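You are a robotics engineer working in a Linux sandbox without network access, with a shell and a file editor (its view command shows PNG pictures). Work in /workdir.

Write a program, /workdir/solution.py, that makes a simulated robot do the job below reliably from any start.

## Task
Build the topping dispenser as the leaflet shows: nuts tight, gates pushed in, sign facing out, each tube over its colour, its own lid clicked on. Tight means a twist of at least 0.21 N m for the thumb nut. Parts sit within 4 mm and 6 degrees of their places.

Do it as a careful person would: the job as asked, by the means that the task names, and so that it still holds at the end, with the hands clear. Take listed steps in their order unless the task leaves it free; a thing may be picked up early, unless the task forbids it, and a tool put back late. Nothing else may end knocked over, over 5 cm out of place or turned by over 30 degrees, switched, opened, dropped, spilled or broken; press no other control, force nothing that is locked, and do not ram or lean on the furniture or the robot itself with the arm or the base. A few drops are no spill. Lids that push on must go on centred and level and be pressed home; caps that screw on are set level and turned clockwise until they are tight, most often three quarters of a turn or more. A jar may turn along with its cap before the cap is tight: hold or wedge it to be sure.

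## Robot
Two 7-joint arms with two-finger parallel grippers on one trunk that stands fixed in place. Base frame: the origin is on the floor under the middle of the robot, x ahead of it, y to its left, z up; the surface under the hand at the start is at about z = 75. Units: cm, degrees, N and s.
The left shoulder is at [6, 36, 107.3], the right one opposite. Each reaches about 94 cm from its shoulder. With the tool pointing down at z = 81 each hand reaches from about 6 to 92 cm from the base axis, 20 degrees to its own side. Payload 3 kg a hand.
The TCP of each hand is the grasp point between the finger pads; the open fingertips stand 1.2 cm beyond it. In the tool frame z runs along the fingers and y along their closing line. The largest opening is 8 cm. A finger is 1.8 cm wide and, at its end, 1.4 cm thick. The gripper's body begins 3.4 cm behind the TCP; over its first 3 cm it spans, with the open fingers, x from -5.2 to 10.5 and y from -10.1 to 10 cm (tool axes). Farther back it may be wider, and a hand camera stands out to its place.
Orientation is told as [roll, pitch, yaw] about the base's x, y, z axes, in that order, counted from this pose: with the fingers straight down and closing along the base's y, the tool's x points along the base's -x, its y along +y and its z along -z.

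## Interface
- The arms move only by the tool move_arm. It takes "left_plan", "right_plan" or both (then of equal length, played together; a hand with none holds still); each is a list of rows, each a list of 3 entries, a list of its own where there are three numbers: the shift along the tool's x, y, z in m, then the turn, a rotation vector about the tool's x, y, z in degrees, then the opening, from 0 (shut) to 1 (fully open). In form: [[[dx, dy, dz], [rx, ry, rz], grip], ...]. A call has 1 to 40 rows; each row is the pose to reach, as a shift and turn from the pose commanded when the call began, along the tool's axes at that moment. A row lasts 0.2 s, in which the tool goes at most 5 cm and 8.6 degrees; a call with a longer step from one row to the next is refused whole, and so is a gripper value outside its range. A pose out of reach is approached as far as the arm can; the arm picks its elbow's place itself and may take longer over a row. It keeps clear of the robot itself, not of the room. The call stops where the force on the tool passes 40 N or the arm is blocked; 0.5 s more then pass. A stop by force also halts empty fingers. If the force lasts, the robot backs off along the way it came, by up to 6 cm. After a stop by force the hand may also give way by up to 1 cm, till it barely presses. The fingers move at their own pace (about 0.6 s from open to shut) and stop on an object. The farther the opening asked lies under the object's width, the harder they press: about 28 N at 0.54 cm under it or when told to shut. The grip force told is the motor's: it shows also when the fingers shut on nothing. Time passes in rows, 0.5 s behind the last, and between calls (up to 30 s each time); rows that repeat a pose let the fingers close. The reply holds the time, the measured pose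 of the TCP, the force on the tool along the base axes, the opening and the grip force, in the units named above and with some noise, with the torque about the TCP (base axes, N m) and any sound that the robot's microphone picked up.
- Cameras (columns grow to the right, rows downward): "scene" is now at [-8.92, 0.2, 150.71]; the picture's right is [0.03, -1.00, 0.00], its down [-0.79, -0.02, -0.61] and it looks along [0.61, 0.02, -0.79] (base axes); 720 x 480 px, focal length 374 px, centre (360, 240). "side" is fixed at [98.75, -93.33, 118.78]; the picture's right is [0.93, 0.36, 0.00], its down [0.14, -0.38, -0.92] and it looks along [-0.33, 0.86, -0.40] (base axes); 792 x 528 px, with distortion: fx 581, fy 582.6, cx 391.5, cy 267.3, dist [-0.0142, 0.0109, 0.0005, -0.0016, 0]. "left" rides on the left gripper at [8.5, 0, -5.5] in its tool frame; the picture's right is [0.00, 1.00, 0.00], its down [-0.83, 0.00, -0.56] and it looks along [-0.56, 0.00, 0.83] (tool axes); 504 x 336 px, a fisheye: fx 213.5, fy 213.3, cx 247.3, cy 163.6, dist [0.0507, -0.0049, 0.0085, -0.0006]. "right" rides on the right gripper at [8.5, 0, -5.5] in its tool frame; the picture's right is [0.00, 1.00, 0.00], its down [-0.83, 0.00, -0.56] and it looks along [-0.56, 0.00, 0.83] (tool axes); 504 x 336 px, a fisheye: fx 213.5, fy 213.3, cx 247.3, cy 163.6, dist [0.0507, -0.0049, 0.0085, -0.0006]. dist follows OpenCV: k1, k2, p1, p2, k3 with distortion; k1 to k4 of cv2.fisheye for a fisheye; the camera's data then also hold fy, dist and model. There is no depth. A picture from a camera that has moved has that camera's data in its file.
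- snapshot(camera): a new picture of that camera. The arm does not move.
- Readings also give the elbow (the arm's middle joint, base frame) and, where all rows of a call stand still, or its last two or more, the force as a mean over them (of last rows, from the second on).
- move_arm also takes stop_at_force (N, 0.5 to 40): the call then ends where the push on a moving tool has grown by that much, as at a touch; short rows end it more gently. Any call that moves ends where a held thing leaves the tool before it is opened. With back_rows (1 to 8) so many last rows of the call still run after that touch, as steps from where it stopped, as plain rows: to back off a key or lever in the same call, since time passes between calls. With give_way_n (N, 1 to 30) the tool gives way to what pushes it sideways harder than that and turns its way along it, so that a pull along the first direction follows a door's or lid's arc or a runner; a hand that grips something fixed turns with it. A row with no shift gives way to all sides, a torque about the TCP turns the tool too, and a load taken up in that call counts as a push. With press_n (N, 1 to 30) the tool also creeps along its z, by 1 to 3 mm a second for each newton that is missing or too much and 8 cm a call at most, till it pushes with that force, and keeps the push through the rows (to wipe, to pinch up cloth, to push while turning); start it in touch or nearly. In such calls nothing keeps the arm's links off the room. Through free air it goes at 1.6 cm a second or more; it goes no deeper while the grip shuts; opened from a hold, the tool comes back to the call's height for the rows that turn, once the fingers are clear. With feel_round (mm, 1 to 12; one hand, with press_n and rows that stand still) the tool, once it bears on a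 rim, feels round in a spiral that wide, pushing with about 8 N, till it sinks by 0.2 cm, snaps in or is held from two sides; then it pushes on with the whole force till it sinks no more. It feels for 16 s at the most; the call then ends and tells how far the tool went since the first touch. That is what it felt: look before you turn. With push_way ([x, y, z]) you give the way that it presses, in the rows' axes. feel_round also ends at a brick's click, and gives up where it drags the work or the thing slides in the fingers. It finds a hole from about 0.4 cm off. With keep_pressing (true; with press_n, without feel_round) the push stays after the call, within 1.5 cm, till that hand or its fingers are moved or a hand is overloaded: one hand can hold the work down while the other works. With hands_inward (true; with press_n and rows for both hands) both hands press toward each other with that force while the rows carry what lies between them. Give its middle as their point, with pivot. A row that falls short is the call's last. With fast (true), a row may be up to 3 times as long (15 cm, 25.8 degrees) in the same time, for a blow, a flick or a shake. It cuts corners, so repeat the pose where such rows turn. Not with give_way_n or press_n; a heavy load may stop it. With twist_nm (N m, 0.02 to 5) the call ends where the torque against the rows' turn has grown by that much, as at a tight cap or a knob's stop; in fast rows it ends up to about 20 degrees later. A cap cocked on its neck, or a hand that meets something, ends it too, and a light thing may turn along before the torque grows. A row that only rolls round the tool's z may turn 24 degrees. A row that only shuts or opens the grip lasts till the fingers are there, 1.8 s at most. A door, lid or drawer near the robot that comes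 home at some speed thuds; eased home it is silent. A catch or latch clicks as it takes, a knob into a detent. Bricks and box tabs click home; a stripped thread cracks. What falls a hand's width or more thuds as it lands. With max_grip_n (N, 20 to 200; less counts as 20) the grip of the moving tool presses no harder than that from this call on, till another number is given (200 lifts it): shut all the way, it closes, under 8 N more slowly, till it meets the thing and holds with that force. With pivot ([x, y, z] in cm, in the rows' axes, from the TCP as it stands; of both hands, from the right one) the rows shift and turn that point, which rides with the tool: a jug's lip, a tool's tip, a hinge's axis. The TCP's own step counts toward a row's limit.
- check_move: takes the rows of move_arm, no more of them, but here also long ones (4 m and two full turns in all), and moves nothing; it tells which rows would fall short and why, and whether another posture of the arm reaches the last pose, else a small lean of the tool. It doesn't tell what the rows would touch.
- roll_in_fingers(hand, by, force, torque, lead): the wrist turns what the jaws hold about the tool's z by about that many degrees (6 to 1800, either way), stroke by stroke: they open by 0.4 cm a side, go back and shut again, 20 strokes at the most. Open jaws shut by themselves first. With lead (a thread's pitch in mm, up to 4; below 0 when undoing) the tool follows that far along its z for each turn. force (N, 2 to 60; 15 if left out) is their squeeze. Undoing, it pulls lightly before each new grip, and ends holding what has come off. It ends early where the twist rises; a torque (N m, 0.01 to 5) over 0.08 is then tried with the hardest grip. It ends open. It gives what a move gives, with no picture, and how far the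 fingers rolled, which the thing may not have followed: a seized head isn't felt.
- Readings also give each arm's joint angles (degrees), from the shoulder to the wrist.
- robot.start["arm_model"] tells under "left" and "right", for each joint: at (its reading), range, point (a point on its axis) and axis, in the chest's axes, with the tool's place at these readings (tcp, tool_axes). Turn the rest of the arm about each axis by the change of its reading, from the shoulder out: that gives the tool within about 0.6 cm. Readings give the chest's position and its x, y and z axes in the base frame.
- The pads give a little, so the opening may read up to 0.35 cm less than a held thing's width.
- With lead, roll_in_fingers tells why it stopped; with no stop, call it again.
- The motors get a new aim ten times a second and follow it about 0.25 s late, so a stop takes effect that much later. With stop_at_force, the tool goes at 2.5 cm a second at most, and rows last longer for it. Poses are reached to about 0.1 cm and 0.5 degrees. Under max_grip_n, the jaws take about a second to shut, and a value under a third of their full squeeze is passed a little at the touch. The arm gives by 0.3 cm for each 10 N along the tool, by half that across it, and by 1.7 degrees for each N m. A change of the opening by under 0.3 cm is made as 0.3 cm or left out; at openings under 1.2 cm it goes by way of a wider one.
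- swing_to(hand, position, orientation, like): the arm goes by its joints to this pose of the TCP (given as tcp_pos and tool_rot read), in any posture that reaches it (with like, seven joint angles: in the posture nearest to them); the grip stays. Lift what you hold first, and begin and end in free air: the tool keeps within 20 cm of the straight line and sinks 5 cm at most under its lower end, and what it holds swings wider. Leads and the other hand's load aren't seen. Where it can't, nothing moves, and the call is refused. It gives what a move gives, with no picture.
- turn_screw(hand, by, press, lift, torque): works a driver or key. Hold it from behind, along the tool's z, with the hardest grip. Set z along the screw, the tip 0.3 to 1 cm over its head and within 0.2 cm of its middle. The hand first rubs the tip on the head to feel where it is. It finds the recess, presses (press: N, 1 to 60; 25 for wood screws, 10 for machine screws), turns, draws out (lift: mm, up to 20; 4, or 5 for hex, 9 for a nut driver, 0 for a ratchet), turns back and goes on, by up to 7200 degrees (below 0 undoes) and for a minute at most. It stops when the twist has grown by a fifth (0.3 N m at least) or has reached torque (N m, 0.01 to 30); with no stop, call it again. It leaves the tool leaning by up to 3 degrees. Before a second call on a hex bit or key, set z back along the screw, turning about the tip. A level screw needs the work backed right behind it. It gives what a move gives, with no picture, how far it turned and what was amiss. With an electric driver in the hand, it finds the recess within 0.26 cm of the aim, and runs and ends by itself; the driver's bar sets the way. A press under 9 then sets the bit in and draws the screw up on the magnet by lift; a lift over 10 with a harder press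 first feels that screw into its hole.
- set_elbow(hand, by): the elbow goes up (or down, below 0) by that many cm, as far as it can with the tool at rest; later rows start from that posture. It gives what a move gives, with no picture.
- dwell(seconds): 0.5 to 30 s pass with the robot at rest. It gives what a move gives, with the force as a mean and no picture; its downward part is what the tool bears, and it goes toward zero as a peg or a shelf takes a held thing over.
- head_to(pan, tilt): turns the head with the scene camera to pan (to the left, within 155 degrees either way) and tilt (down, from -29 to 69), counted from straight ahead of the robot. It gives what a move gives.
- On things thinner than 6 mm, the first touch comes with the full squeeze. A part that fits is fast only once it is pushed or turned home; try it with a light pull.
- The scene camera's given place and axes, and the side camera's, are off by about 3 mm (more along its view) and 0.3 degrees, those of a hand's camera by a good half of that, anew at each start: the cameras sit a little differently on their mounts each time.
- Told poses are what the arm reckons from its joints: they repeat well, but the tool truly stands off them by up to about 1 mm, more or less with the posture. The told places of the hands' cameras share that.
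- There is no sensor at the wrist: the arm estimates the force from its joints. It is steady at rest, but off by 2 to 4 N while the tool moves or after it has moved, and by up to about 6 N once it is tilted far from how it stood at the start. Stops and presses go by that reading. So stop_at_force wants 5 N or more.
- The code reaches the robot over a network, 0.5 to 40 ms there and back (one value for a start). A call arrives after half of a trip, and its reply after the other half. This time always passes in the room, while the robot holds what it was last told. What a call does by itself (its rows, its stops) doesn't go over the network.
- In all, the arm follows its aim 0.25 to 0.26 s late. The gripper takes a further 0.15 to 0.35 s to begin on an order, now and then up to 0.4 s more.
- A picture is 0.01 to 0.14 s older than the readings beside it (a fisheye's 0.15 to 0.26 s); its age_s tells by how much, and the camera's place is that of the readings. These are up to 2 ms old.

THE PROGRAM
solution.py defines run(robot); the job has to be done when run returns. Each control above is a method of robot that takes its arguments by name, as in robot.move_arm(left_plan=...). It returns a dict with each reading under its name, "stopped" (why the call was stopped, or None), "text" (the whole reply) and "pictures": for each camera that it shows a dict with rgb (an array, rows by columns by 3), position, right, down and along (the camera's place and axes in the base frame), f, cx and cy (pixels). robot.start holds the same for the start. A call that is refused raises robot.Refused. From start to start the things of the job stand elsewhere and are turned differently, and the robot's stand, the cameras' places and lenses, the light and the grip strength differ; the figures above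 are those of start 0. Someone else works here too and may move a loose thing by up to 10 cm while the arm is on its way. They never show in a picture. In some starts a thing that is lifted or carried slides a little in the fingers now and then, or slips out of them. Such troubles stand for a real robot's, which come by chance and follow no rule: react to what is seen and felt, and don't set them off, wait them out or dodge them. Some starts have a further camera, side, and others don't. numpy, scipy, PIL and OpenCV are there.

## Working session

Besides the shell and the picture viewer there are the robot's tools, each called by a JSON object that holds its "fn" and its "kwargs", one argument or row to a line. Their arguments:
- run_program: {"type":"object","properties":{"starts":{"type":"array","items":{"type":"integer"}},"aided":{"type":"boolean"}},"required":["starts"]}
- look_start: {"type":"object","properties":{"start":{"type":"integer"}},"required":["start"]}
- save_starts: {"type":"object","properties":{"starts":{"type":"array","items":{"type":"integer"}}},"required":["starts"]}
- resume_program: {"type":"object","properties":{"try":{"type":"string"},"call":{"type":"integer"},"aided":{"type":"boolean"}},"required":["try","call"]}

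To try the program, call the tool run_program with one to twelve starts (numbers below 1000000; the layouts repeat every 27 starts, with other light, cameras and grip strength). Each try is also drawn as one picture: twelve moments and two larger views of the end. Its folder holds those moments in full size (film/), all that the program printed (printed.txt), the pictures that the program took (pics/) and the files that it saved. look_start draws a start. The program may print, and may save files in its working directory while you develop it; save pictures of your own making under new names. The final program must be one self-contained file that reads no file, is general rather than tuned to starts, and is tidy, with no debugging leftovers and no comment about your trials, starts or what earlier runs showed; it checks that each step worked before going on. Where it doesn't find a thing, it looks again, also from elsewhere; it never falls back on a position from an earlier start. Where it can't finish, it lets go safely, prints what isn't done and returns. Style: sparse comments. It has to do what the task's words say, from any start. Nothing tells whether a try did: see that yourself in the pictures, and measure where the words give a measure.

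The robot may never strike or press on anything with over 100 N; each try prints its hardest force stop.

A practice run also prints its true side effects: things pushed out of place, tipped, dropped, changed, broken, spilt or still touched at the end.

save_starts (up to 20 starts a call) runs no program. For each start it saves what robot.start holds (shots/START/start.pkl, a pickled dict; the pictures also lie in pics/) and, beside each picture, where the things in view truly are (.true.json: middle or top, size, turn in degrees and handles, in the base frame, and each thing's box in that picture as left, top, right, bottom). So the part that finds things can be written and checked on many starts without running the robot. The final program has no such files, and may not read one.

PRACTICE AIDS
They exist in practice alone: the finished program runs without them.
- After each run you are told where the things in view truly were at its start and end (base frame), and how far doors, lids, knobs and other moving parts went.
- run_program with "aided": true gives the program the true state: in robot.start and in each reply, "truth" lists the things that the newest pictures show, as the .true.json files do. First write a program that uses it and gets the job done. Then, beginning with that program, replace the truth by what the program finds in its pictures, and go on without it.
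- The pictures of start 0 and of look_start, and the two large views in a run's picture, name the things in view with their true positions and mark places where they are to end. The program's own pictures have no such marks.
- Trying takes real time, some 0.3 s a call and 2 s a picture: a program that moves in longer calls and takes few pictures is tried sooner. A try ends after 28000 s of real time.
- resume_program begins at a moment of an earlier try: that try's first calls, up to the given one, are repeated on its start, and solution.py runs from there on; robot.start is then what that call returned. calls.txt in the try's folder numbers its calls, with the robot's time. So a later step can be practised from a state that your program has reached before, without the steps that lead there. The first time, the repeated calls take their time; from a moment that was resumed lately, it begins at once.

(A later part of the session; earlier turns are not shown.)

```bash
cd /workdir && cat src/10_geometry.py src/20_parts.py
```

```text
"""Builds the topping dispenser in the leaflet's order. Lengths in cm, angles in degrees."""
import copy
import itertools
from dataclasses import dataclass
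from functools import cached_property, lru_cache, partial

import cv2
import numpy as np
from scipy.spatial.transform import Rotation

TABLE_Z = 75.0
UP = np.array([0.0, 0.0, 1.0])


class Trouble(Exception):
    """A step did not work as planned."""


# ---------------------------------------------------------------- poses and solids

def shift(x=0.0, y=0.0, z=0.0):
    pose = np.eye(4)
    pose[:3, 3] = x, y, z
    return pose


def turn(x=0.0, y=0.0, z=0.0):
    pose = np.eye(4)
    pose[:3, :3] = cv2.Rodrigues(np.radians([x, y, z], dtype=float))[0]
    return pose


def inverse(pose):
    result = np.eye(4)
    result[:3, :3] = pose[:3, :3].T
    result[:3, 3] = -pose[:3, 3] @ pose[:3, :3]
    return result


def apply(pose, points):
    return np.asarray(points) @ pose[:3, :3].T + pose[:3, 3]


def unit(vector):
    return vector / (np.linalg.norm(vector) + 1e-12)


def raised(pose, height):
    return shift(z=height) @ pose


def rotvec(rotation):
    return Rotation.from_matrix(rotation[:3, :3]).as_rotvec(degrees=True)


def nudged(pose, change):
    """Shifts a pose and turns it about its own origin, both in base axes."""
    result = turn(*change[3:]) @ pose
    result[:3, 3] = pose[:3, 3] + change[:3]
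    return result


def difference(start, end):
    return np.r_[end[:3, 3] - start[:3, 3], rotvec(end @ inverse(start))]


def apart(start, end):
    change = difference(start, end)
    return np.linalg.norm(change[:3]), np.linalg.norm(change[3:])


def between(start, end, step, turn_step, long_way=False):
    change = difference(start, end)
    if long_way:
        change[3:] -= 360 * unit(change[3:])
    count = max(1, int(np.ceil(max(np.linalg.norm(change[:3]) / step, np.linalg.norm(change[3:]) / turn_step))))
    return [nudged(start, change * k / count) for k in range(1, count + 1)]


def yaw_of(pose):
    return np.degrees(np.arctan2(pose[1, 0], pose[0, 0]))


def tilt_of(pose):
    return np.degrees(np.arccos(np.clip(pose[2, 2], -1, 1)))


def wrapped(angle, period=360):
    return (angle + period / 2) % period - period / 2


def spread(low, high, step):
    return np.linspace(low, high, max(int(np.ceil((high - low) / step - 0.013)), 1) + 1)


def midpoints(low, high, step):
    marks = spread(low, high, step)
    return (marks[1:] + marks[:-1]) / 2


def thinned(rows, count):
    return rows[np.linspace(0, len(rows) - 1, min(count, len(rows))).astype(int)]


def segment(start, end, step):
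    start, end = np.asarray(start, float), np.asarray(end, float)
    length = np.linalg.norm(end - start)
    points = start + midpoints(0, length, step)[:, None] * (end - start) / length
    return np.hstack([points, np.tile((end - start) / length, (len(points), 1))])


def circle(x, y, z, radius, step):
    angle = midpoints(0, 2 * np.pi, min(step / radius, 0.5))
    cos, sin = np.cos(angle), np.sin(angle)
    return np.column_stack([x + radius * cos, y + radius * sin, z + 0 * cos, -sin, cos, 0 * cos])


class Box:
    """A block. Its holes are drilled from above and given as x, y, radius and the height of their floor."""

    def __init__(self, x, y, z, colour=None, drawn=True, holes=()):
        self.low, self.high = np.sort(np.array([x, y, z], float)).T
        self.colour, self.drawn, self.holes = colour, drawn, holes

    def distance(self, points):
        excess = np.maximum(self.low - points, points - self.high)
        worst = np.maximum(np.maximum(excess[..., 0], excess[..., 1]), excess[..., 2])
        outside = np.maximum(excess, 0)
        result = np.sqrt(np.einsum("...i,...i", outside, outside)) + np.minimum(worst, 0)
        for x, y, radius, floor in self.holes:
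            inside = radius - np.hypot(points[..., 0] - x, points[..., 1] - y)
            result = np.maximum(result, np.minimum(inside, points[..., 2] - floor))
        return result

    def hides(self, points, eye):
        way = eye - points + 1e-9
        first, second = (self.low + 0.02 - points) / way, (self.high - 0.02 - points) / way
        enter, leave = np.minimum(first, second).max(1), np.maximum(first, second).min(1)
        return np.maximum(enter, 0) < np.minimum(leave, 1)

    def edges(self, step):
        corners = [np.where(bits, self.high, self.low) for bits in itertools.product((0, 1), repeat=3)]
        return ([segment(a, b, step) for a, b in itertools.combinations(corners, 2) if (a != b).sum() == 1]
                + [circle(x, y, self.high[2], radius, step) for x, y, radius, _ in self.holes])

    def flanks(self, eye, step):
        return []

    def skin(self, step):
        marks = [spread(low, high, step) for low, high in zip(self.low, self.high)]
        grid = np.stack(np.meshgrid(*marks), -1).reshape(-1, 3)
        return grid[np.abs(self.distance(grid)) < 1e-6]


class Round:
    """An upright cylinder or cone, with an optional bore."""

    def __init__(self, z, radius, colour=None, bore=0.0, at=(0, 0), drawn=True):
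        self.z, self.radii = z, np.broadcast_to(radius, 2)
        self.bore, self.at = bore, np.array(at, float)
        self.colour, self.drawn = colour, drawn

    def distance(self, points):
        radial = np.hypot(points[..., 0] - self.at[0], points[..., 1] - self.at[1])
        side = radial - np.interp(points[..., 2], self.z, self.radii)
        if self.bore:
            side = np.maximum(side, self.bore - radial)
        end = np.maximum(self.z[0] - points[..., 2], points[..., 2] - self.z[1])
        return np.hypot(np.maximum(side, 0), np.maximum(end, 0)) + np.minimum(np.maximum(side, end), 0)

    def hides(self, points, eye):
        way = eye - points + 1e-9
        start, flat = points[:, :2] - self.at, way[:, :2]
        a, b, c = (flat ** 2).sum(1), (start * flat).sum(1), (start ** 2).sum(1)
        root = np.sqrt(np.maximum(b * b - a * (c - (self.radii.min() - 0.02) ** 2), 0))
        ends = (np.array([[self.z[0] + 0.02], [self.z[1] - 0.02]]) - points[:, 2]) / way[:, 2]
        enter = np.maximum(np.maximum((-b - root) / a, ends.min(0)), 0)
        leave = np.minimum(np.minimum((-b + root) / a, ends.max(0)), 1)
        widest = np.maximum(c + enter * (2 * b + enter * a), c + leave * (2 * b + leave * a))
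        return (enter < leave) & (widest > (self.bore + 0.02) ** 2)

    def edges(self, step):
        rims = [circle(*self.at, z, radius, step) for z, radius in zip(self.z, self.radii)]
        return rims + [circle(*self.at, z, self.bore, step) for z in self.z if self.bore]

    def flanks(self, eye, step):
        offset = eye[:2] - self.at
        slope = (self.radii[1] - self.radii[0]) / (self.z[1] - self.z[0])
        cosine = (self.radii[0] + slope * (eye[2] - self.z[0])) / (np.hypot(*offset) + 1e-9)
        if abs(cosine) > 0.9:
            return []
        angles = np.arctan2(offset[1], offset[0]) + np.arccos(cosine) * np.array([-1, 1])
        return [segment(*[np.r_[self.at + radius * side, z] for z, radius in zip(self.z, self.radii)], step)
                for side in np.column_stack([np.cos(angles), np.sin(angles)])]

    def skin(self, step):
        rings = [(z, np.interp(z, self.z, self.radii)) for z in spread(*self.z, step)]
        rings += [(z, r) for z, radius in zip(self.z, self.radii)
                  for r in spread(max(self.bore, 0.1), radius, step)[:-1]]
        return np.vstack([circle(*self.at, z, radius, step)[:, :3] for z, radius in rings])


class Shape:
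    """A union of solids. Its edges are rows of a point and a direction."""

    def __init__(self, solids, lines=(), step=0.3):
        self.solids, self.lines, self.step = solids, list(lines), step

    def distance(self, points):
        return np.min([solid.distance(points) for solid in self.solids], axis=0)

    def hides(self, points, eye):
        return np.any([solid.hides(points, eye) for solid in self.solids], axis=0)

    @cached_property
    def creases(self):
        edges = np.vstack([edge for solid in self.solids if solid.drawn for edge in solid.edges(self.step)])
        first = np.cross(edges[:, 3:], np.where(np.abs(edges[:, 5:]) > 0.9, [1, 0, 0], UP))
        second = np.cross(edges[:, 3:], first)
        filled = sum(self.distance(edges[:, :3] + a * first + b * second) < 0
                     for a in (-0.04, 0.04) for b in (-0.02, 0.02))
        return np.vstack([edges[filled % 2 == 1]] + self.lines)

    def all_edges(self, eye):
        flanks = [edge for solid in self.solids if solid.drawn for edge in solid.flanks(eye, self.step)]
        return np.vstack([self.creases] + flanks)

    def outline(self, eye):
        edges = self.all_edges(eye)
        return edges[~self.hides(edges[:, :3], eye)]

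    @cached_property
    def skin(self):
        points = np.vstack([solid.skin(max(0.6, self.step)) for solid in self.solids])
        return points[self.distance(points) > -0.05]

    @cached_property
    def hulls(self):
        return [solid.skin(5) for solid in self.solids]

    @cached_property
    def paint(self):
        coats = [(solid.skin(2 * self.step), solid.colour) for solid in self.solids if solid.colour]
        points = np.vstack([points for points, _ in coats])
        colours = np.concatenate([[colour] * len(points) for points, colour in coats])
        outside = self.distance(points) > -0.01
        return points[outside], colours[outside]

    def painted(self, eye, count):
        """Some points of the surface (with an eye, those that it sees) and their colours."""
        points, colours = self.paint
        chosen = np.random.default_rng(0).permutation(len(points))[:count]
        if eye is not None:
            chosen = chosen[~self.hides(points[chosen], eye)]
        return points[chosen], colours[chosen]

    @cached_property
    def centre(self):
        return (self.skin.min(0) + self.skin.max(0)) / 2

    @cached_property
    def radius(self):
        return np.linalg.norm(self.skin - self.centre, axis=1).max()


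# ---------------------------------------------------------------- the kit

SIDES = (-1, 1)
PITCH = 7.6
ROW_Y = 0.8
POST_X = 14.0
CLIP_Y = -4.85
BASE_TOP = 1.5
POST_TOP = 9.5
BRIDGE_TOP = POST_TOP + 1.2
FLAVOURS = ("brown", "pink", "green")


@dataclass(frozen=True)
class Grip:
    """Where the TCP goes on a part, how wide the part is there, and the hand's turns about the part's z."""
    centre: tuple
    width: float
    yaws: tuple = (0,)
    cost: float = 0.0
    play: float = 1.6


@dataclass(eq=False)
class Kind:
    name: str
    shape: Shape
    period: int = 360
    grips: tuple = ()
    tipped: tuple = ()

    @cached_property
    def symmetries(self):
        return [turn(z=yaw) for yaw in range(0, 360, self.period or 15)]

    def resting(self, rotation):
        return shift(z=-apply(rotation, self.shape.skin)[:, 2].min()) @ rotation


@dataclass(eq=False)
class Thing:
    kind: Kind
    pose: np.ndarray
    score: float = 1.0
    flavour: str = None
    parent: "Thing" = None

    @property
    def centre(self):
        return apply(self.pose, self.kind.shape.centre)

    def distance(self, points):
        return self.kind.shape.distance(apply(inverse(self.pose), points))


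def span(half, middle=0.0):
    return middle - half, middle + half


def stand_shape():
    rib, clip = (BASE_TOP, BASE_TOP + 0.4), (BASE_TOP, 2.8)
    solids = [Box(span(15.75), span(6.04), (0, BASE_TOP), "black")]
    for side in SIDES:
        solids += [Round((BASE_TOP, POST_TOP), 0.9, at=(side * POST_X, ROW_Y)),
                   Round((POST_TOP, 11.8), 0.38, at=(side * POST_X, ROW_Y)),
                   Box(span(6.05), span(0.16, ROW_Y + side * 4.08), rib),
                   Box(span(0.16, side * 11.9), span(2.5, ROW_Y), rib),
                   Box(span(0.15, side * 9.3), span(0.62, CLIP_Y), clip)]
        solids += [Box(span(0.85, side * 8.3), span(0.19, CLIP_Y + cheek * 0.43), clip) for cheek in SIDES]
    return Shape(solids)


def tray_shape():
    solids = [Box(span(11.5), span(3.72), (0, 0.2), "grey")]
    for side in SIDES:
        solids += [Box(span(11.5), span(0.12, side * 3.6), (0.2, 1.65)),
                   Box(span(0.12, side * 11.38), span(3.72), (0.2, 1.65))]
    return Shape(solids + [Round((0.2, 0.5), 2.86, bore=2.62, at=(k * PITCH, 0)) for k in (-1, 0, 1)])


def bridge_shape():
    ribs = [Box(span(0.125, k * PITCH + side * 2.645), span(2.2), (1.2, 1.6)) for k in (-1, 0, 1) for side in SIDES]
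    holes = [(k * PITCH, 0, 1.15, -9) for k in (-1, 0, 1)] + [(side * POST_X, 0, 0.47, -9) for side in SIDES]
    return Shape([Box(span(15.7), span(2.8), (0, 1.2), "wood", holes=holes)] + ribs)


def valve_shape():
    return Shape([Round((0, 2.2), 1.06), Box(span(2.4), span(2.5), (2.2, 2.66), "grey"),
                  *[Box((side * 1.59, side * 2.4), span(2.5), (2.66, 3.52)) for side in SIDES],
                  Box(span(2.4), span(2.5), (3.52, 4.04), "grey"), Round((4.04, 5.5), 2.06, bore=1.56)], step=0.2)


def sign_shape():
    labels = [Box(span(2.8, 6 * k), (-0.23, -0.2), (1.4, 2.5), colour, drawn=False)
              for k, colour in enumerate(FLAVOURS, -1)]
    return Shape([Box(span(9), span(0.2), (0, 2.6))] + labels, step=0.2)


def cup_shape():
    return Shape([Round((0, 0.33), 2.45), Round((0.33, 3.15), 2.45, "grey", bore=2.16)], step=0.2)


def gate_shape():
    return Shape([Box(span(1.39), (-1.85, 3.18), (0, 0.73), "orange"),
                  Box(span(1.34), (-3.18, -1.85), (0, 2.53), "orange")], step=0.2)


def tube_shape():
    return Shape([Round((0, 1.9), 1.5, "filled"), Round((1.9, 3.2), (1.5, 2.5), "filled"),
                  Round((3.2, 7.5), 2.5, "filled"), Round((7.5, 9.2), 2.5)], step=0.2)


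def holder_shape():
    rails = [Box(span(6), (side * 0.4, side * 0.95), (0.6, 1.6), "wood") for side in SIDES]
    return Shape([Box(span(6), span(2.24), (0, 0.6), "wood")] + rails)


def axial_grips(width, *heights, yaws=(0,)):
    return tuple(Grip((0, 0, z), width, yaws, 0.3 * k) for k, z in enumerate(heights))


ON_SIDE, UPSIDE_DOWN = turn(x=90), turn(x=180)
ACROSS = (90, 270)
STAND = Kind("stand", stand_shape())
TRAY = Kind("crumb tray", tray_shape(), 180, (Grip((0, 3.6, 1.95), 0.3, (0, 180)), Grip((0, 3.6, 2.15), 0.3, (0, 180), 0.3)))
BRIDGE = Kind("bridge", bridge_shape(), 180, (Grip((0, 0, 2.46), 5.54, (90,), play=0.66), Grip((0, 0, 1.7), 5.6, cost=3)))
CUP = Kind("cup", cup_shape(), 0, axial_grips(4.9, 2.95, 3.25, 2.0), (ON_SIDE, UPSIDE_DOWN))
NUT = Kind("thumb nut", Shape([Round((0, 1.37), 1.47, "black", bore=0.39)], step=0.2), 0,
           axial_grips(2.95, 1.45, 1.75), (ON_SIDE,))
VALVE = Kind("valve body", valve_shape(), 180,
             axial_grips(4.1, 5.45, 5.75, yaws=range(0, 180, 15))
             + (Grip((0, 0, 3.7), 4.8, (90,), -0.5), Grip((0, 0, 3.7), 5.0, cost=0.4)),
             tuple(turn(*axis) for tilt in (56, 90, 103) for axis in ((tilt, 0), (0, tilt))) + (UPSIDE_DOWN,))
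GATE = Kind("slide gate", gate_shape(), 360,
            (Grip((0, -2.9, 2.0), 2.7, ACROSS), Grip((0, -2.5, 1.9), 2.7, ACROSS, 0.3),
             Grip((0, -3.4, 2.0), 2.7, ACROSS, 1.5), Grip((0, -2.52, 2.4), 1.35, (0, 180), 0.5)),
            (turn(y=90), turn(y=-90), turn(x=90), turn(x=-160)))
TUBE = Kind("tube", tube_shape(), 0, axial_grips(5.0, 7.4, 8.4), (ON_SIDE,))
LIDS = [Kind(f"{colour} lid", Shape([Round((0, 1.4), 2.75, colour)], step=0.2), 0,
             axial_grips(5.5, 1.45, 1.75), (ON_SIDE,)) for colour in FLAVOURS]
SIGN = Kind("sign", sign_shape(), 360, (Grip((0, 0, 2.6), 0.4, (0, 180)),), (turn(x=90), turn(x=-90)))
HOLDER = Kind("sign holder", holder_shape(), 360, (Grip((0, 0, 1.95), 1.9, (0, 180)), Grip((0, 0, 2.2), 1.9, (0, 180), 0.5)))
IN_HOLDER = shift(z=0.6)
RACK_FLOOR = 0.65
RACK_HOLES = [(8.2 * k, y, radius, RACK_FLOOR) for k in (-1, 0, 1) for y, radius in ((3.68, 1.62), (-4.31, 1.23))]
RACK = Kind("rack", Shape([Box(span(11.5), span(7.35), (0, 2.75), "wood", holes=RACK_HOLES)]))
LEAFLET = Kind("leaflet", Shape([Box(span(21), (0, 0.1), (0.5, 30.5), "grey")],
                                [segment((x, 0, 1.3), (x, 0, 27.4), 0.6) for x in (-10.1, 0, 10.1)]
                                + [segment((-20, 0, z), (20, 0, z), 0.6) for z in (10, 18.7, 27.4)], step=0.6))
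LEAFLET_LEAN = turn(x=-30)
EASEL_FOOT = Kind("easel", Shape([Box(span(21), (0, 18.5), (0, 0.5))], step=1))
TABLE_HALF = np.array([40.5, 60.0])
TABLE = Kind("table", Shape([Box(*map(span, TABLE_HALF), (-0.1, 0), "grey")], step=1.5), 180)
WALL = Kind("wall", Shape([Box(span(150), (0, 40), (0, 100))], step=10))
```

```bash
cd /workdir && cat src/30_view.py dev/calibrate_old.py
```

```text
# ---------------------------------------------------------------- pictures and edge fitting

PLAN_FOCAL, PLAN_HALF = 170, 290
COLOURS = ("grey", "black", "filled", "orange", "wood", *FLAVOURS)


def ramp(value, zero, one):
    return np.clip((value - zero) / (one - zero), 0, 1)


def likeness(colour, tone):
    """How well tones (logarithms of RGB over the table's grey) match a named colour."""
    red, green, blue = tone[..., 0], tone[..., 1], tone[..., 2]
    redness, yellowness, light = red - green, (red + green) / 2 - blue, (red + green + blue) / 3
    hue, chroma = np.degrees(np.arctan2(yellowness, redness)), np.hypot(redness, yellowness)
    if colour == "grey":
        return ramp(chroma, 0.34, 0.22) * ramp(light, -1.1, -0.6)
    if colour == "black":
        return ramp(chroma, 0.3, 0.18) * ramp(light, -0.15, -0.55)
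    if colour == "filled":
        return np.max([likeness(name, tone) for name in ("black", "pink", "green")], axis=0)
    low, high, least = {"pink": (-25, 20, 0.25), "brown": (25, 65, 0.12), "orange": (40, 75, 0.65),
                        "wood": (55, 88, 0.28), "green": (98, 170, 0.25)}[colour]
    match = ramp(hue, low - 10, low) * ramp(hue, high + 10, high) * ramp(chroma, 0.55 * least, least)
    if colour == "orange":
        return match * ramp(redness, 0.25, 0.36)
    return match * ramp(light, -0.1, -0.45) if colour == "brown" else match


def fingertip_edges():
    """The sharp edges of the open hand's black pads, in the tool frame."""
    ends = [((0.88, 4.15, 1.0), (0.88, 4.7, 1.0)), ((0.88, 4.917, 0.9), (0.88, 4.933, -0.35)),
            ((0.6, 4.771, -0.55), (-0.7, 4.765, -0.55)), ((-0.88, 4.1, -0.48), (-0.88, 4.6, -0.48))]
    return np.vstack([segment(*np.array(pair) * (1, side, 1), 0.1) for side in SIDES for pair in ends])


PADS = Shape([], [fingertip_edges()], step=0.2)


@lru_cache(maxsize=None)
def hand_outline(gap):
    solids = [Box(span(2.6), span(10.3), (-10, -3.2))]
    for side in SIDES:
        solids += [Box(span(1.1), (side * (gap / 2 - 0.1), side * (gap / 2 + 1.6)), (-1, 1.35)),
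                   Box(span(1.3), (side * gap / 2, side * (gap / 2 + 2.6)), (-3.4, -0.3))]
    return Shape(solids)


class View:
    """A picture from a hand's fisheye camera."""

    def __init__(self, picture, tool, mount, gap, grey=None):
        self.tool, self.pose, self.hand = tool, tool @ mount, hand_outline(round(gap, 1))
        self.focal = np.array([picture["f"], picture["fy"]], np.float32)
        self.middle = np.array([picture["cx"], picture["cy"]], np.float32)
        self.lens = np.array([*picture["dist"][::-1], 1], np.float32)
        self.rgb = cv2.GaussianBlur(np.asarray(picture["rgb"], np.float32), (0, 0), 0.6)
        self.grey = np.median(self.rgb[:200, 80:-80], axis=(0, 1)) if grey is None else grey
        self.carried = []

    def in_tool_frame(self):
        view = copy.copy(self)
        view.tool, view.pose, view.carried = np.eye(4), inverse(self.tool) @ self.pose, []
        return view

    @property
    def eye(self):
        return self.pose[:3, 3]

    def pixels(self, local):
        off_axis = np.hypot(local[..., 0], local[..., 1]) + 1e-6
        angle = np.minimum(np.arctan2(off_axis, local[..., 2]), 1.6)
        scale = angle * np.polyval(self.lens, angle * angle) / off_axis
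        return local[..., :2] * scale[..., None] * self.focal + self.middle

    def project(self, points):
        return self.pixels(apply(inverse(self.pose), points))

    def covers(self, pixels, border=3):
        height, width = self.rgb.shape[:2]
        offset = (pixels - self.middle) / self.focal
        return ((pixels[..., 0] > border) & (pixels[..., 0] < width - 1 - border) & (pixels[..., 1] > border)
                & (pixels[..., 1] < height - 1 - border)
                & (np.hypot(offset[..., 0], offset[..., 1]) < 1.15 - border / self.focal[0]))

    def unhidden(self, points, blockers):
        keep = np.ones(len(points), bool)
        for shape, pose in [(self.hand, self.tool), *self.carried, *blockers]:
            way, offset = points - self.eye, apply(pose, shape.centre) - self.eye
            nearest = way * np.clip(way @ offset / (way ** 2).sum(1), 0, 1)[:, None]
            close = keep & (np.linalg.norm(nearest - offset, axis=1) < shape.radius)
            if close.any():
                keep[close] = ~shape.hides(apply(inverse(pose), points[close]), apply(inverse(pose), self.eye))
        return keep

    def tones(self, pixels):
        rgb = cv2.remap(self.rgb, pixels.astype(np.float32), None, cv2.INTER_LINEAR)
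        return np.log((rgb + 12) / (self.grey + 12))

    def plan_mask(self, things):
        mask = np.ones((2 * PLAN_HALF, 2 * PLAN_HALF), np.uint8)
        for thing in things:
            for corners in thing.kind.shape.hulls:
                rays = apply(thing.pose, corners) - self.eye
                pixels = rays[:, 1::-1] / np.maximum(-rays[:, 2:], 1) * PLAN_FOCAL + PLAN_HALF
                cv2.fillConvexPoly(mask, cv2.convexHull(np.round(pixels).astype(np.int32)), 0)
        return cv2.erode(mask, None, iterations=2)

    @cached_property
    def plan(self):
        """The picture's colours and edges as if the camera had looked straight down, weighted by steepness."""
        marks = (np.arange(2 * PLAN_HALF, dtype=np.float32) - PLAN_HALF) / PLAN_FOCAL
        rays = np.stack(np.broadcast_arrays(marks[:, None], marks, np.float32(-1)), -1)
        pixels = self.pixels(rays @ self.pose[:3, :3].astype(np.float32))
        few = rays[2::4, 2::4]
        hidden = ~self.unhidden(self.eye + 30 * few.reshape(-1, 3), [])
        hidden = cv2.dilate(hidden.reshape(few.shape[:2]).astype(np.uint8), None).repeat(4, 0).repeat(4, 1)
        weight, tones = (self.covers(pixels) & (hidden == 0)) / (rays ** 2).sum(-1) ** 2, self.tones(pixels)
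        layers = {colour: (likeness(colour, tones) * weight * 255 + 0.5).astype(np.uint8) for colour in COLOURS}
        along_x, along_y = [cv2.Scharr(tones, -1, k, 1 - k) / 32 for k in (0, 1)]
        doubled = np.dstack([(along_y ** 2 - along_x ** 2).mean(2), (-2 * along_x * along_y).mean(2)])
        doubled *= (255 * weight / (np.linalg.norm(doubled, axis=2) + 0.02 ** 2))[..., None]
        return dict(layers, weight=(255 * weight + 0.5).astype(np.uint8), edges=np.round(doubled).astype(np.int16))


class Matches:
    """The image edges that lie near the visible edges of a shape."""

    def __init__(self, view, shape, pose, reach, blockers=()):
        edges = PADS.lines[0] if shape is PADS else shape.outline(apply(inverse(pose), view.eye))
        points = apply(pose, edges[:, :3])
        pixels = view.project(points)
        along = view.project(apply(pose, edges[:, :3] + 0.02 * edges[:, 3:6])) - pixels
        length = np.linalg.norm(along, axis=1) + 1e-9
        keep = view.covers(pixels, reach + 2)
        keep &= length > 0.3 * 0.02 * view.focal[0] / np.linalg.norm(points - view.eye, axis=1)
        if shape is not PADS:
            keep[keep] = view.unhidden(points[keep], blockers)
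        self.view, self.edges, self.pixels = view, edges[keep], pixels[keep]
        along = along[keep] / length[keep, None]
        self.normals = along[:, ::-1] * [1, -1]
        self.weight = np.minimum(1, length[keep] / 0.02 * shape.step / 4)
        self.offsets = self.strengths = np.zeros((0, 1))
        if keep.any():
            self._scan(along, reach)

    def _scan(self, along, reach):
        steps = np.arange(-reach - 1, reach + 1.01, 0.5)
        grid = self.pixels[:, None] + steps[:, None] * self.normals[:, None]
        profile = np.mean([cv2.remap(self.view.rgb, (grid + side * along[:, None]).astype(np.float32), None,
                                     cv2.INTER_CUBIC) for side in (-1.2, 0, 1.2)], axis=0)
        slope = np.sqrt(((profile[:, 2:] - profile[:, :-2]) ** 2).mean(2))
        left, mid, right = slope[:, :-2], slope[:, 1:-1], slope[:, 2:]
        peak = (mid > left) & (mid >= right)
        self.offsets = steps[2:-2] + np.where(peak, 0.25 * (left - right) / (left - 2 * mid + right - 1e-9), 0)
        self.strengths = np.where(peak, mid / (1.5 + 0.015 * profile[:, 2:-2].mean(2)), 0)

    def across(self, pixels):
        return ((pixels - self.pixels) * self.normals).sum(1)

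    def pull(self, moved, width):
        """For each edge point, the offset of its likeliest image edge and the trust in that."""
        if not len(moved):
            return moved, moved
        nearness = np.exp(-0.5 * ((self.offsets - moved[:, None]) / width) ** 2)
        best = np.arange(len(moved)), (nearness * self.strengths).argmax(1)
        power = self.strengths[best] ** 2
        rival = (self.strengths * (np.abs(self.offsets - self.offsets[best][:, None]) < 3.5)).max(1)
        return self.offsets[best], self.weight * nearness[best] * power / (power + 1 + 0.1 * rival ** 2)


def settle(matches, moved, sigma, prior, widths):
    """Robust least squares for the change that puts model edges on image edges.

    moved(change) gives the edge points' movements across their edges, one array for each Matches.
    """
    free = np.flatnonzero(sigma)
    base = np.concatenate(moved(np.zeros(len(sigma))))
    jacobian = np.column_stack([(np.concatenate(moved(1e-3 * np.eye(len(sigma))[k])) - base) / 1e-3 for k in free])
    cuts = np.cumsum([len(match.pixels) for match in matches])[:-1]
    stiffness = np.diag(1 / sigma[free] ** 2)
    change = np.zeros(len(sigma))
    for width in np.repeat(widths, 3):
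        pulls = [match.pull(part, width)
                 for match, part in zip(matches, np.split(base + jacobian @ change[free], cuts))]
        offset, trust = map(np.concatenate, zip(*pulls))
        normal = jacobian.T @ (jacobian * trust[:, None]) + stiffness
        change[free] = np.linalg.solve(normal, jacobian.T @ (trust * (offset - base)) + stiffness @ prior[free])
    return change


def agreement(matches, width=1.0):
    trust = sum(match.pull(np.zeros(len(match.pixels)), width)[1].sum() for match in matches)
    return trust / (sum(match.weight.sum() for match in matches) + 3)


def fit(shape, guess, views, sigma, blockers=(), reach=6, about=(0, 0, 0)):
    """Refines a pose by its edges, turning it about one of its points. Also gives the share of the edges found."""
    pose = guess = guess @ shift(*about)
    back = inverse(shift(*about))
    for search, widths in ((reach, [reach / 2, reach / 3]), (5, [2, 1.4, 1]), (4, [1, 0.7])):
        matches = [Matches(view, shape, pose @ back, search, blockers) for view in views]

        def moved(change):
            return [match.across(match.view.project(apply(nudged(pose, change) @ back, match.edges[:, :3])))
                    for match in matches]

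        pose = nudged(pose, settle(matches, moved, np.array(sigma, float), difference(pose, guess), widths))
    return pose @ back, agreement([Matches(view, shape, pose @ back, 4, blockers) for view in views])


def align_with_fingertips(views):
    """Shifts the camera of some open-handed views so that the fingertips appear where they are."""
    matches = [Matches(view.in_tool_frame(), PADS, np.eye(4), 16) for view in views]

    def trust(error):
        return sum(match.pull(match.across(match.view.project(match.edges[:, :3] + error)), 1.2)[1].sum()
                   for match in matches)

    marks = spread(-0.6, 0.6, 0.06)
    error = np.array(max(itertools.product((-0.2, 0, 0.2), marks, marks), key=trust))
    for view in views:
        view.pose = view.pose @ shift(*-error @ matches[0].view.pose[:3, :3])
def calibrate(views, things):
    """Corrects the camera of some open-handed views so that they agree on the things and on the fingertips."""
    poses = [thing.pose for thing in things]
    sigma = np.r_[[0.15] * 3, [0.4] * 3, [0.5, 0.5, 0.03, 0, 0, 2] * len(things)]
    for widths in ([3, 2], [2, 1.4], [1.2, 1]):
        matches = [(None, Matches(view, PADS, view.tool, 5)) for view in views]
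        for k, (thing, pose) in enumerate(zip(things, poses)):
            blockers = [(other.kind.shape, other.pose) for other in things if other is not thing]
            matches += [(k, Matches(view, thing.kind.shape, pose, 6, blockers)) for view in views
                        if np.linalg.norm(view.eye - thing.centre) < 55 and thing.kind.shape.radius < 19]

        def moved(change):
            changes, result = change.reshape(-1, 6), []
            for k, match in matches:
                if changes[0].any() or k is not None and changes[k + 1].any():
                    camera = match.view.pose @ nudged(np.eye(4), changes[0])
                    place = match.view.tool if k is None else nudged(poses[k], changes[k + 1])
                    result.append(match.across(match.view.pixels(apply(inverse(camera) @ place, match.edges[:, :3]))))
                else:
                    result.append(np.zeros(len(match.pixels)))
            return result

        best = settle([match for _, match in matches], moved, sigma, 0 * sigma, widths).reshape(-1, 6)
        remount(views, nudged(np.eye(4), best[0]))
        poses = list(map(nudged, poses, best[1:]))
```

```bash
cd /workdir && cat src/40_find.py src/45_bench.py
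```

```text
# ---------------------------------------------------------------- finding things

class Sweep:
    """The edges and colours of several views, laid over each other level by level on a grid."""
    CELL = 0.35
    BINS = 12
    TOP = 13

    def __init__(self, views, low, high, masked=()):
        self.views, self.low = views, np.array(low, float)
        self.size = np.ceil((high - self.low) / self.CELL).astype(int)
        self.masks = [view.plan_mask(masked) for view in views]
        self.planes = {}

    def blend(self, level, layer):
        total = np.int16(0)
        for view, mask in zip(self.views, self.masks):
            zoom = PLAN_FOCAL / max(view.eye[2] - TABLE_Z - level * self.CELL, 2)
            corner = (self.low - view.eye[:2]) * zoom + PLAN_HALF
            mapping = np.array([[zoom * self.CELL, 0, corner[1]], [0, zoom * self.CELL, corner[0]]])
            total = total + cv2.warpAffine(cv2.copyTo(view.plan[layer], mask), mapping, self.size[::-1].tolist(),
                                           flags=cv2.INTER_LINEAR | cv2.WARP_INVERSE_MAP)
        return total

    def plane(self, level, layer):
        """In per cent, a colour's share, or for a number the evidence of edges that run that way."""
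        planes = self.planes.setdefault(level, {})
        if not planes:
            planes["scale"] = 100 / (self.blend(level, "weight") + np.float32(8))
        if layer in COLOURS and layer not in planes:
            planes[layer] = (self.blend(level, layer) * planes["scale"]).astype(np.int8)
        elif layer not in planes:
            first, second = [part * planes["scale"] for part in cv2.split(self.blend(level, "edges"))]
            for k, angle in enumerate(np.linspace(0, 2 * np.pi, self.BINS, endpoint=False, dtype=np.float32)):
                planes[k] = (first * np.cos(angle) + second * np.sin(angle)).astype(np.int8)
        return planes[layer]

    def total(self, cells, layers, low, high):
        result = np.zeros(high - low, np.int16)
        for (x, y, level), layer in zip(cells.tolist(), layers):
            x0, y0 = low[0] + x, low[1] + y
            part = self.plane(level, layer)[max(x0, 0):max(high[0] + x, 0), max(y0, 0):max(high[1] + y, 0)]
            x0, y0 = max(-x0, 0), max(-y0, 0)
            result[x0:x0 + part.shape[0], y0:y0 + part.shape[1]] += part
        return result / np.float32(100 * len(cells))

    def proposals(self, kind, rest, count, centre=None, reach=None, yaws=None):
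        """The likeliest poses of a kind that lies as rest says, but anywhere and turned any way."""
        shape = kind.shape
        rest = shift(*-apply(rest, shape.centre)[:2]) @ rest
        edges, (spots, colours) = shape.outline(apply(inverse(rest), [0, 0, 60])), shape.painted(None, 60)
        edges = thinned(edges[apply(rest, edges[:, :3])[:, 2] < self.TOP], 150)
        spots, colours = [part[apply(rest, spots)[:, 2] < self.TOP] for part in (spots, colours)]
        low, high = np.zeros(2, int), self.size
        if centre is not None:
            low, high = [np.clip((centre[:2] + side * reach - self.low) / self.CELL, 0, self.size).astype(int)
                         for side in SIDES]
            if (low == high).any():
                return []
        yaws = yaws or (0, max(kind.period, 1) if abs(rest[2, 2]) > 0.99 else 360)
        best, best_yaw = np.full(high - low, -1, np.float32), np.zeros(high - low, np.float32)
        for yaw in np.arange(*yaws, np.degrees(0.6 / shape.radius)):
            pose = turn(z=yaw) @ rest
            ways = edges[:, 3:] @ pose[:3, :3].T
            bins = np.round(np.arctan2(ways[:, 1], ways[:, 0]) / np.pi * self.BINS).astype(int) % self.BINS
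            score = self.total(np.round(apply(pose, edges[:, :3]) / self.CELL).astype(int), bins.tolist(), low, high)
            score *= 0.1 + self.total(np.round(apply(pose, spots) / self.CELL).astype(int), colours, low, high)
            best_yaw[score > best] = yaw
            np.maximum(best, score, out=best)
        peaks = np.argwhere(best == cv2.dilate(best, np.ones((7, 7), np.uint8)))
        peaks = peaks[np.argsort(-best[tuple(peaks.T)])[:count]]
        return [(best[x, y], shift(*self.low + (low + (x, y)) * self.CELL, TABLE_Z) @ turn(z=best_yaw[x, y]) @ rest)
                for x, y in peaks]


ON_TABLE = (0.5, 0.5, 0.03, 0, 0, 5)


def best_views(shape, pose, views, blockers, count):
    points = apply(pose, thinned(shape.skin, 30))
    worth = [(view.covers(view.project(points)) & view.unhidden(points, blockers)).mean()
             / np.linalg.norm(points.mean(0) - view.eye) for view in views]
    return [views[k] for k in np.argsort(worth)[::-1][:count] if worth[k] >= 0.3 * max(worth)]


def colour_match(shape, pose, views, blockers):
    matches = []
    for view in views:
        points, colours = shape.painted(apply(inverse(pose), view.eye), 200)
        points = apply(pose, points)
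        pixels = view.project(points)
        seen = view.covers(pixels) & view.unhidden(points, blockers)
        for colour in set(colours):
            chosen = seen & (colours == colour)
            if chosen.any():
                matches.extend(likeness(colour, view.tones(pixels[None, chosen]))[0])
    return sum(matches) / (len(matches) + 2)


def examine(kind, guess, views, others, sigma=ON_TABLE):
    """Fits a kind near a guess. The thing's score tells how well it matches the pictures."""
    blockers = [(other.kind.shape, other.pose) for other in others]
    views = best_views(kind.shape, guess, views, blockers, 4 if kind.shape.radius < 8 else 8)
    pose, edges = fit(kind.shape, guess, views, sigma, blockers)
    return Thing(kind, pose, edges * colour_match(kind.shape, pose, views, blockers) ** 0.5)


def overlaps(thing, others, depth=0.25):
    for other in others:
        if other.kind in (RACK, HOLDER) and thing.pose[2, 3] > TABLE_Z + 0.4 and tilt_of(thing.pose) < 5:
            continue
        offset = np.linalg.norm(thing.centre - other.centre)
        if offset < thing.kind.shape.radius + other.kind.shape.radius:
            for first, second in ((thing, other), (other, thing)):
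                distances = first.distance(apply(second.pose, thinned(second.kind.shape.skin, 400)))
                if offset < 2.2 or distances.min() < -depth or (distances < 0).mean() > 0.5 * depth:
                    return True
    return False


def candidates(kind, rests, sweep, known, table, count):
    found = []
    for rest in rests:
        free = (pose for _, pose in sweep.proposals(kind, rest, 60)
                if on_table(table, pose[:3, 3]) and not overlaps(Thing(kind, pose), known, 0.6))
        found += [examine(kind, pose, sweep.views, known) for pose in itertools.islice(free, count)]
    return found


def in_rack(kinds, rack, sweep, known):
    found = []
    for kind, (x, y, _, floor) in itertools.product(kinds & {TUBE, VALVE}, RACK_HOLES):
        for _, pose in sweep.proposals(kind, shift(z=floor), 1, apply(rack.pose, (x, y, 0)), 1):
            found.append(examine(kind, pose, sweep.views, known))
    return found


def on_table(table, points, border=0.0):
    return (np.abs(apply(inverse(table.pose), points)[..., :2]) < TABLE_HALF - border).all()


def accept(found, wanted, known, least):
    """Moves the best of the found things that don't run into each other from wanted to known."""
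    for thing in sorted(found, key=lambda thing: -thing.score):
        if thing.score >= least and thing.kind in wanted and not overlaps(thing, known):
            wanted.remove(thing.kind)
            known.append(thing)


def pinkness(tube, views, others):
    """Ranks a tube's filling from green (low) to pink (high). The wall is clear only where seen face on."""
    blockers = [(other.kind.shape, other.pose) for other in others if other is not tube]
    wall = np.vstack([circle(0, 0, z, 2.5, 0.5)[:, :3] for z in (3.6, 4.6, 5.6, 6.6)])
    points, normals = apply(tube.pose, wall), wall * [0.4, 0.4, 0] @ tube.pose[:3, :3].T
    values, weights = [], []
    for view in views:
        way, pixels = view.eye - points, view.project(points)
        facing = np.maximum((way * normals).sum(1) / np.linalg.norm(way, axis=1), 0)
        weights.append(facing ** 4 * (view.covers(pixels) & view.unhidden(points, blockers)) + 1e-9)
        values.append(view.tones(pixels[None])[0] @ [0.75, -1.25, 0.5])
    return np.average(values, weights=weights)


LARGE = (STAND, RACK, BRIDGE, HOLDER, TRAY)
SMALL = (*LIDS, *(TUBE, GATE, CUP, VALVE) * 3, NUT, NUT)
SURE, SEEN, POSSIBLE = 0.42, 0.3, 0.22


class Bench:
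    """What stands where on the table."""

    def __init__(self, views):
        sweep = Sweep(views, (15, -95), (118, 95))
        self.table = Thing(TABLE, sweep.proposals(TABLE, np.eye(4), 1, yaws=(-20, 20))[0][1])
        rim = apply(self.table.pose, TABLE.shape.skin)[:, :2]
        self.area = rim.min(0) - 2, rim.max(0) + 2
        sweep = Sweep(views, *self.area)
        leaflet = max(candidates(LEAFLET, [LEAFLET_LEAN], sweep, [], self.table, 8), key=lambda thing: thing.score)
        ends = [self.table.pose @ turn(z=yaw) @ shift(y=TABLE_HALF[1]) for yaw in (0, 180)]
        self.things = [leaflet, Thing(EASEL_FOOT, leaflet.pose @ inverse(LEAFLET_LEAN))]
        self.wall = Thing(WALL, min(ends, key=lambda end: self.clutter(end, views)))

    def clutter(self, end, views):
        """How much is to be seen beyond an end of the table. A wall shows nothing."""
        x, z = np.meshgrid(spread(-38, 38, 0.5), spread(11, 20, 3))
        points = apply(end, np.dstack([x, 0 * x, z]))
        changes = []
        for view in views:
            pixels = view.project(points)
            seen = view.covers(pixels, 8) & view.unhidden(points.reshape(-1, 3), self.blockers()).reshape(x.shape)
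            seen = cv2.erode(seen.astype(np.uint8), np.ones((1, 9), np.uint8)) > 0
            changes.extend(np.abs(np.diff(view.tones(pixels).mean(2)))[seen[:, 1:]] > 0.08)
        return np.mean(changes)

    def blockers(self, *ignored):
        return [(thing.kind.shape, thing.pose) for thing in self.others(*ignored)]

    def others(self, *ignored):
        return [thing for thing in self.things if thing not in ignored]

    def every(self, *kinds):
        return [thing for thing in self.things if thing.kind in kinds]

    def the(self, kind):
        return self.every(kind)[0]

    def riders(self, thing):
        direct = [other for other in self.things if other.parent is thing]
        return direct + [rider for other in direct for rider in self.riders(other)]

    def relocate(self, thing, pose):
        change = pose @ inverse(thing.pose)
        for rider in self.riders(thing):
            rider.pose = change @ rider.pose
        thing.pose = pose

    def search(self, wanted, views, known, area=None):
        """Looks for the wanted kinds (with repeats) between the known things. Returns what it found."""
        area, wanted, count, known = area or self.area, list(wanted), len(known), list(known)

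        def gather(kinds, sweep, tipped=False):
            return [thing for kind in dict.fromkeys(kinds) for thing in candidates(
                kind, [np.eye(4), *map(kind.resting, kind.tipped * tipped)], sweep, known, self.table,
                2 + 2 * wanted.count(kind))]

        sweep = Sweep(views, *area, [thing for thing in known if thing.kind not in (RACK, HOLDER)])
        for kind in [kind for kind in LARGE if kind in wanted]:
            accept(gather([kind], sweep), wanted, known, POSSIBLE)
        racked = [thing for rack in known if rack.kind is RACK for thing in in_rack(set(wanted), rack, sweep, known)]
        for tipped, least in ((False, SURE), (True, POSSIBLE)):
            if wanted:
                sweep = Sweep(views, *area, known)
                accept(racked + gather(wanted, sweep, tipped), wanted, known, least)
        for thing in known[count:]:
            sunk = apply(thing.pose, thing.kind.shape.skin)[:, 2].min() - TABLE_Z
            thing.pose = raised(thing.pose, (RACK_FLOOR if thing in racked else 0) - sunk)
        return known[count:]

    def free_spots(self, thing, near, reserved=()):
        """Places on the table for a thing, first the roomy ones that lie near the given points."""
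        marks = [spread(6 - half, half - 6, 3) for half in TABLE_HALF]
        points = apply(self.table.pose, list(itertools.product(*marks, [0])))
        room = np.min([other.distance(points + 0.3 * UP) for other in [self.wall, *self.others(thing), *reserved]], 0)
        room -= min(thing.kind.shape.radius, 5)
        cost = np.maximum(6 - room, 0) ** 2 + sum(np.linalg.norm(points - point, axis=1) for point in near) / 3
        return [points[k] for k in np.argsort(cost) if room[k] > 0.5]
```

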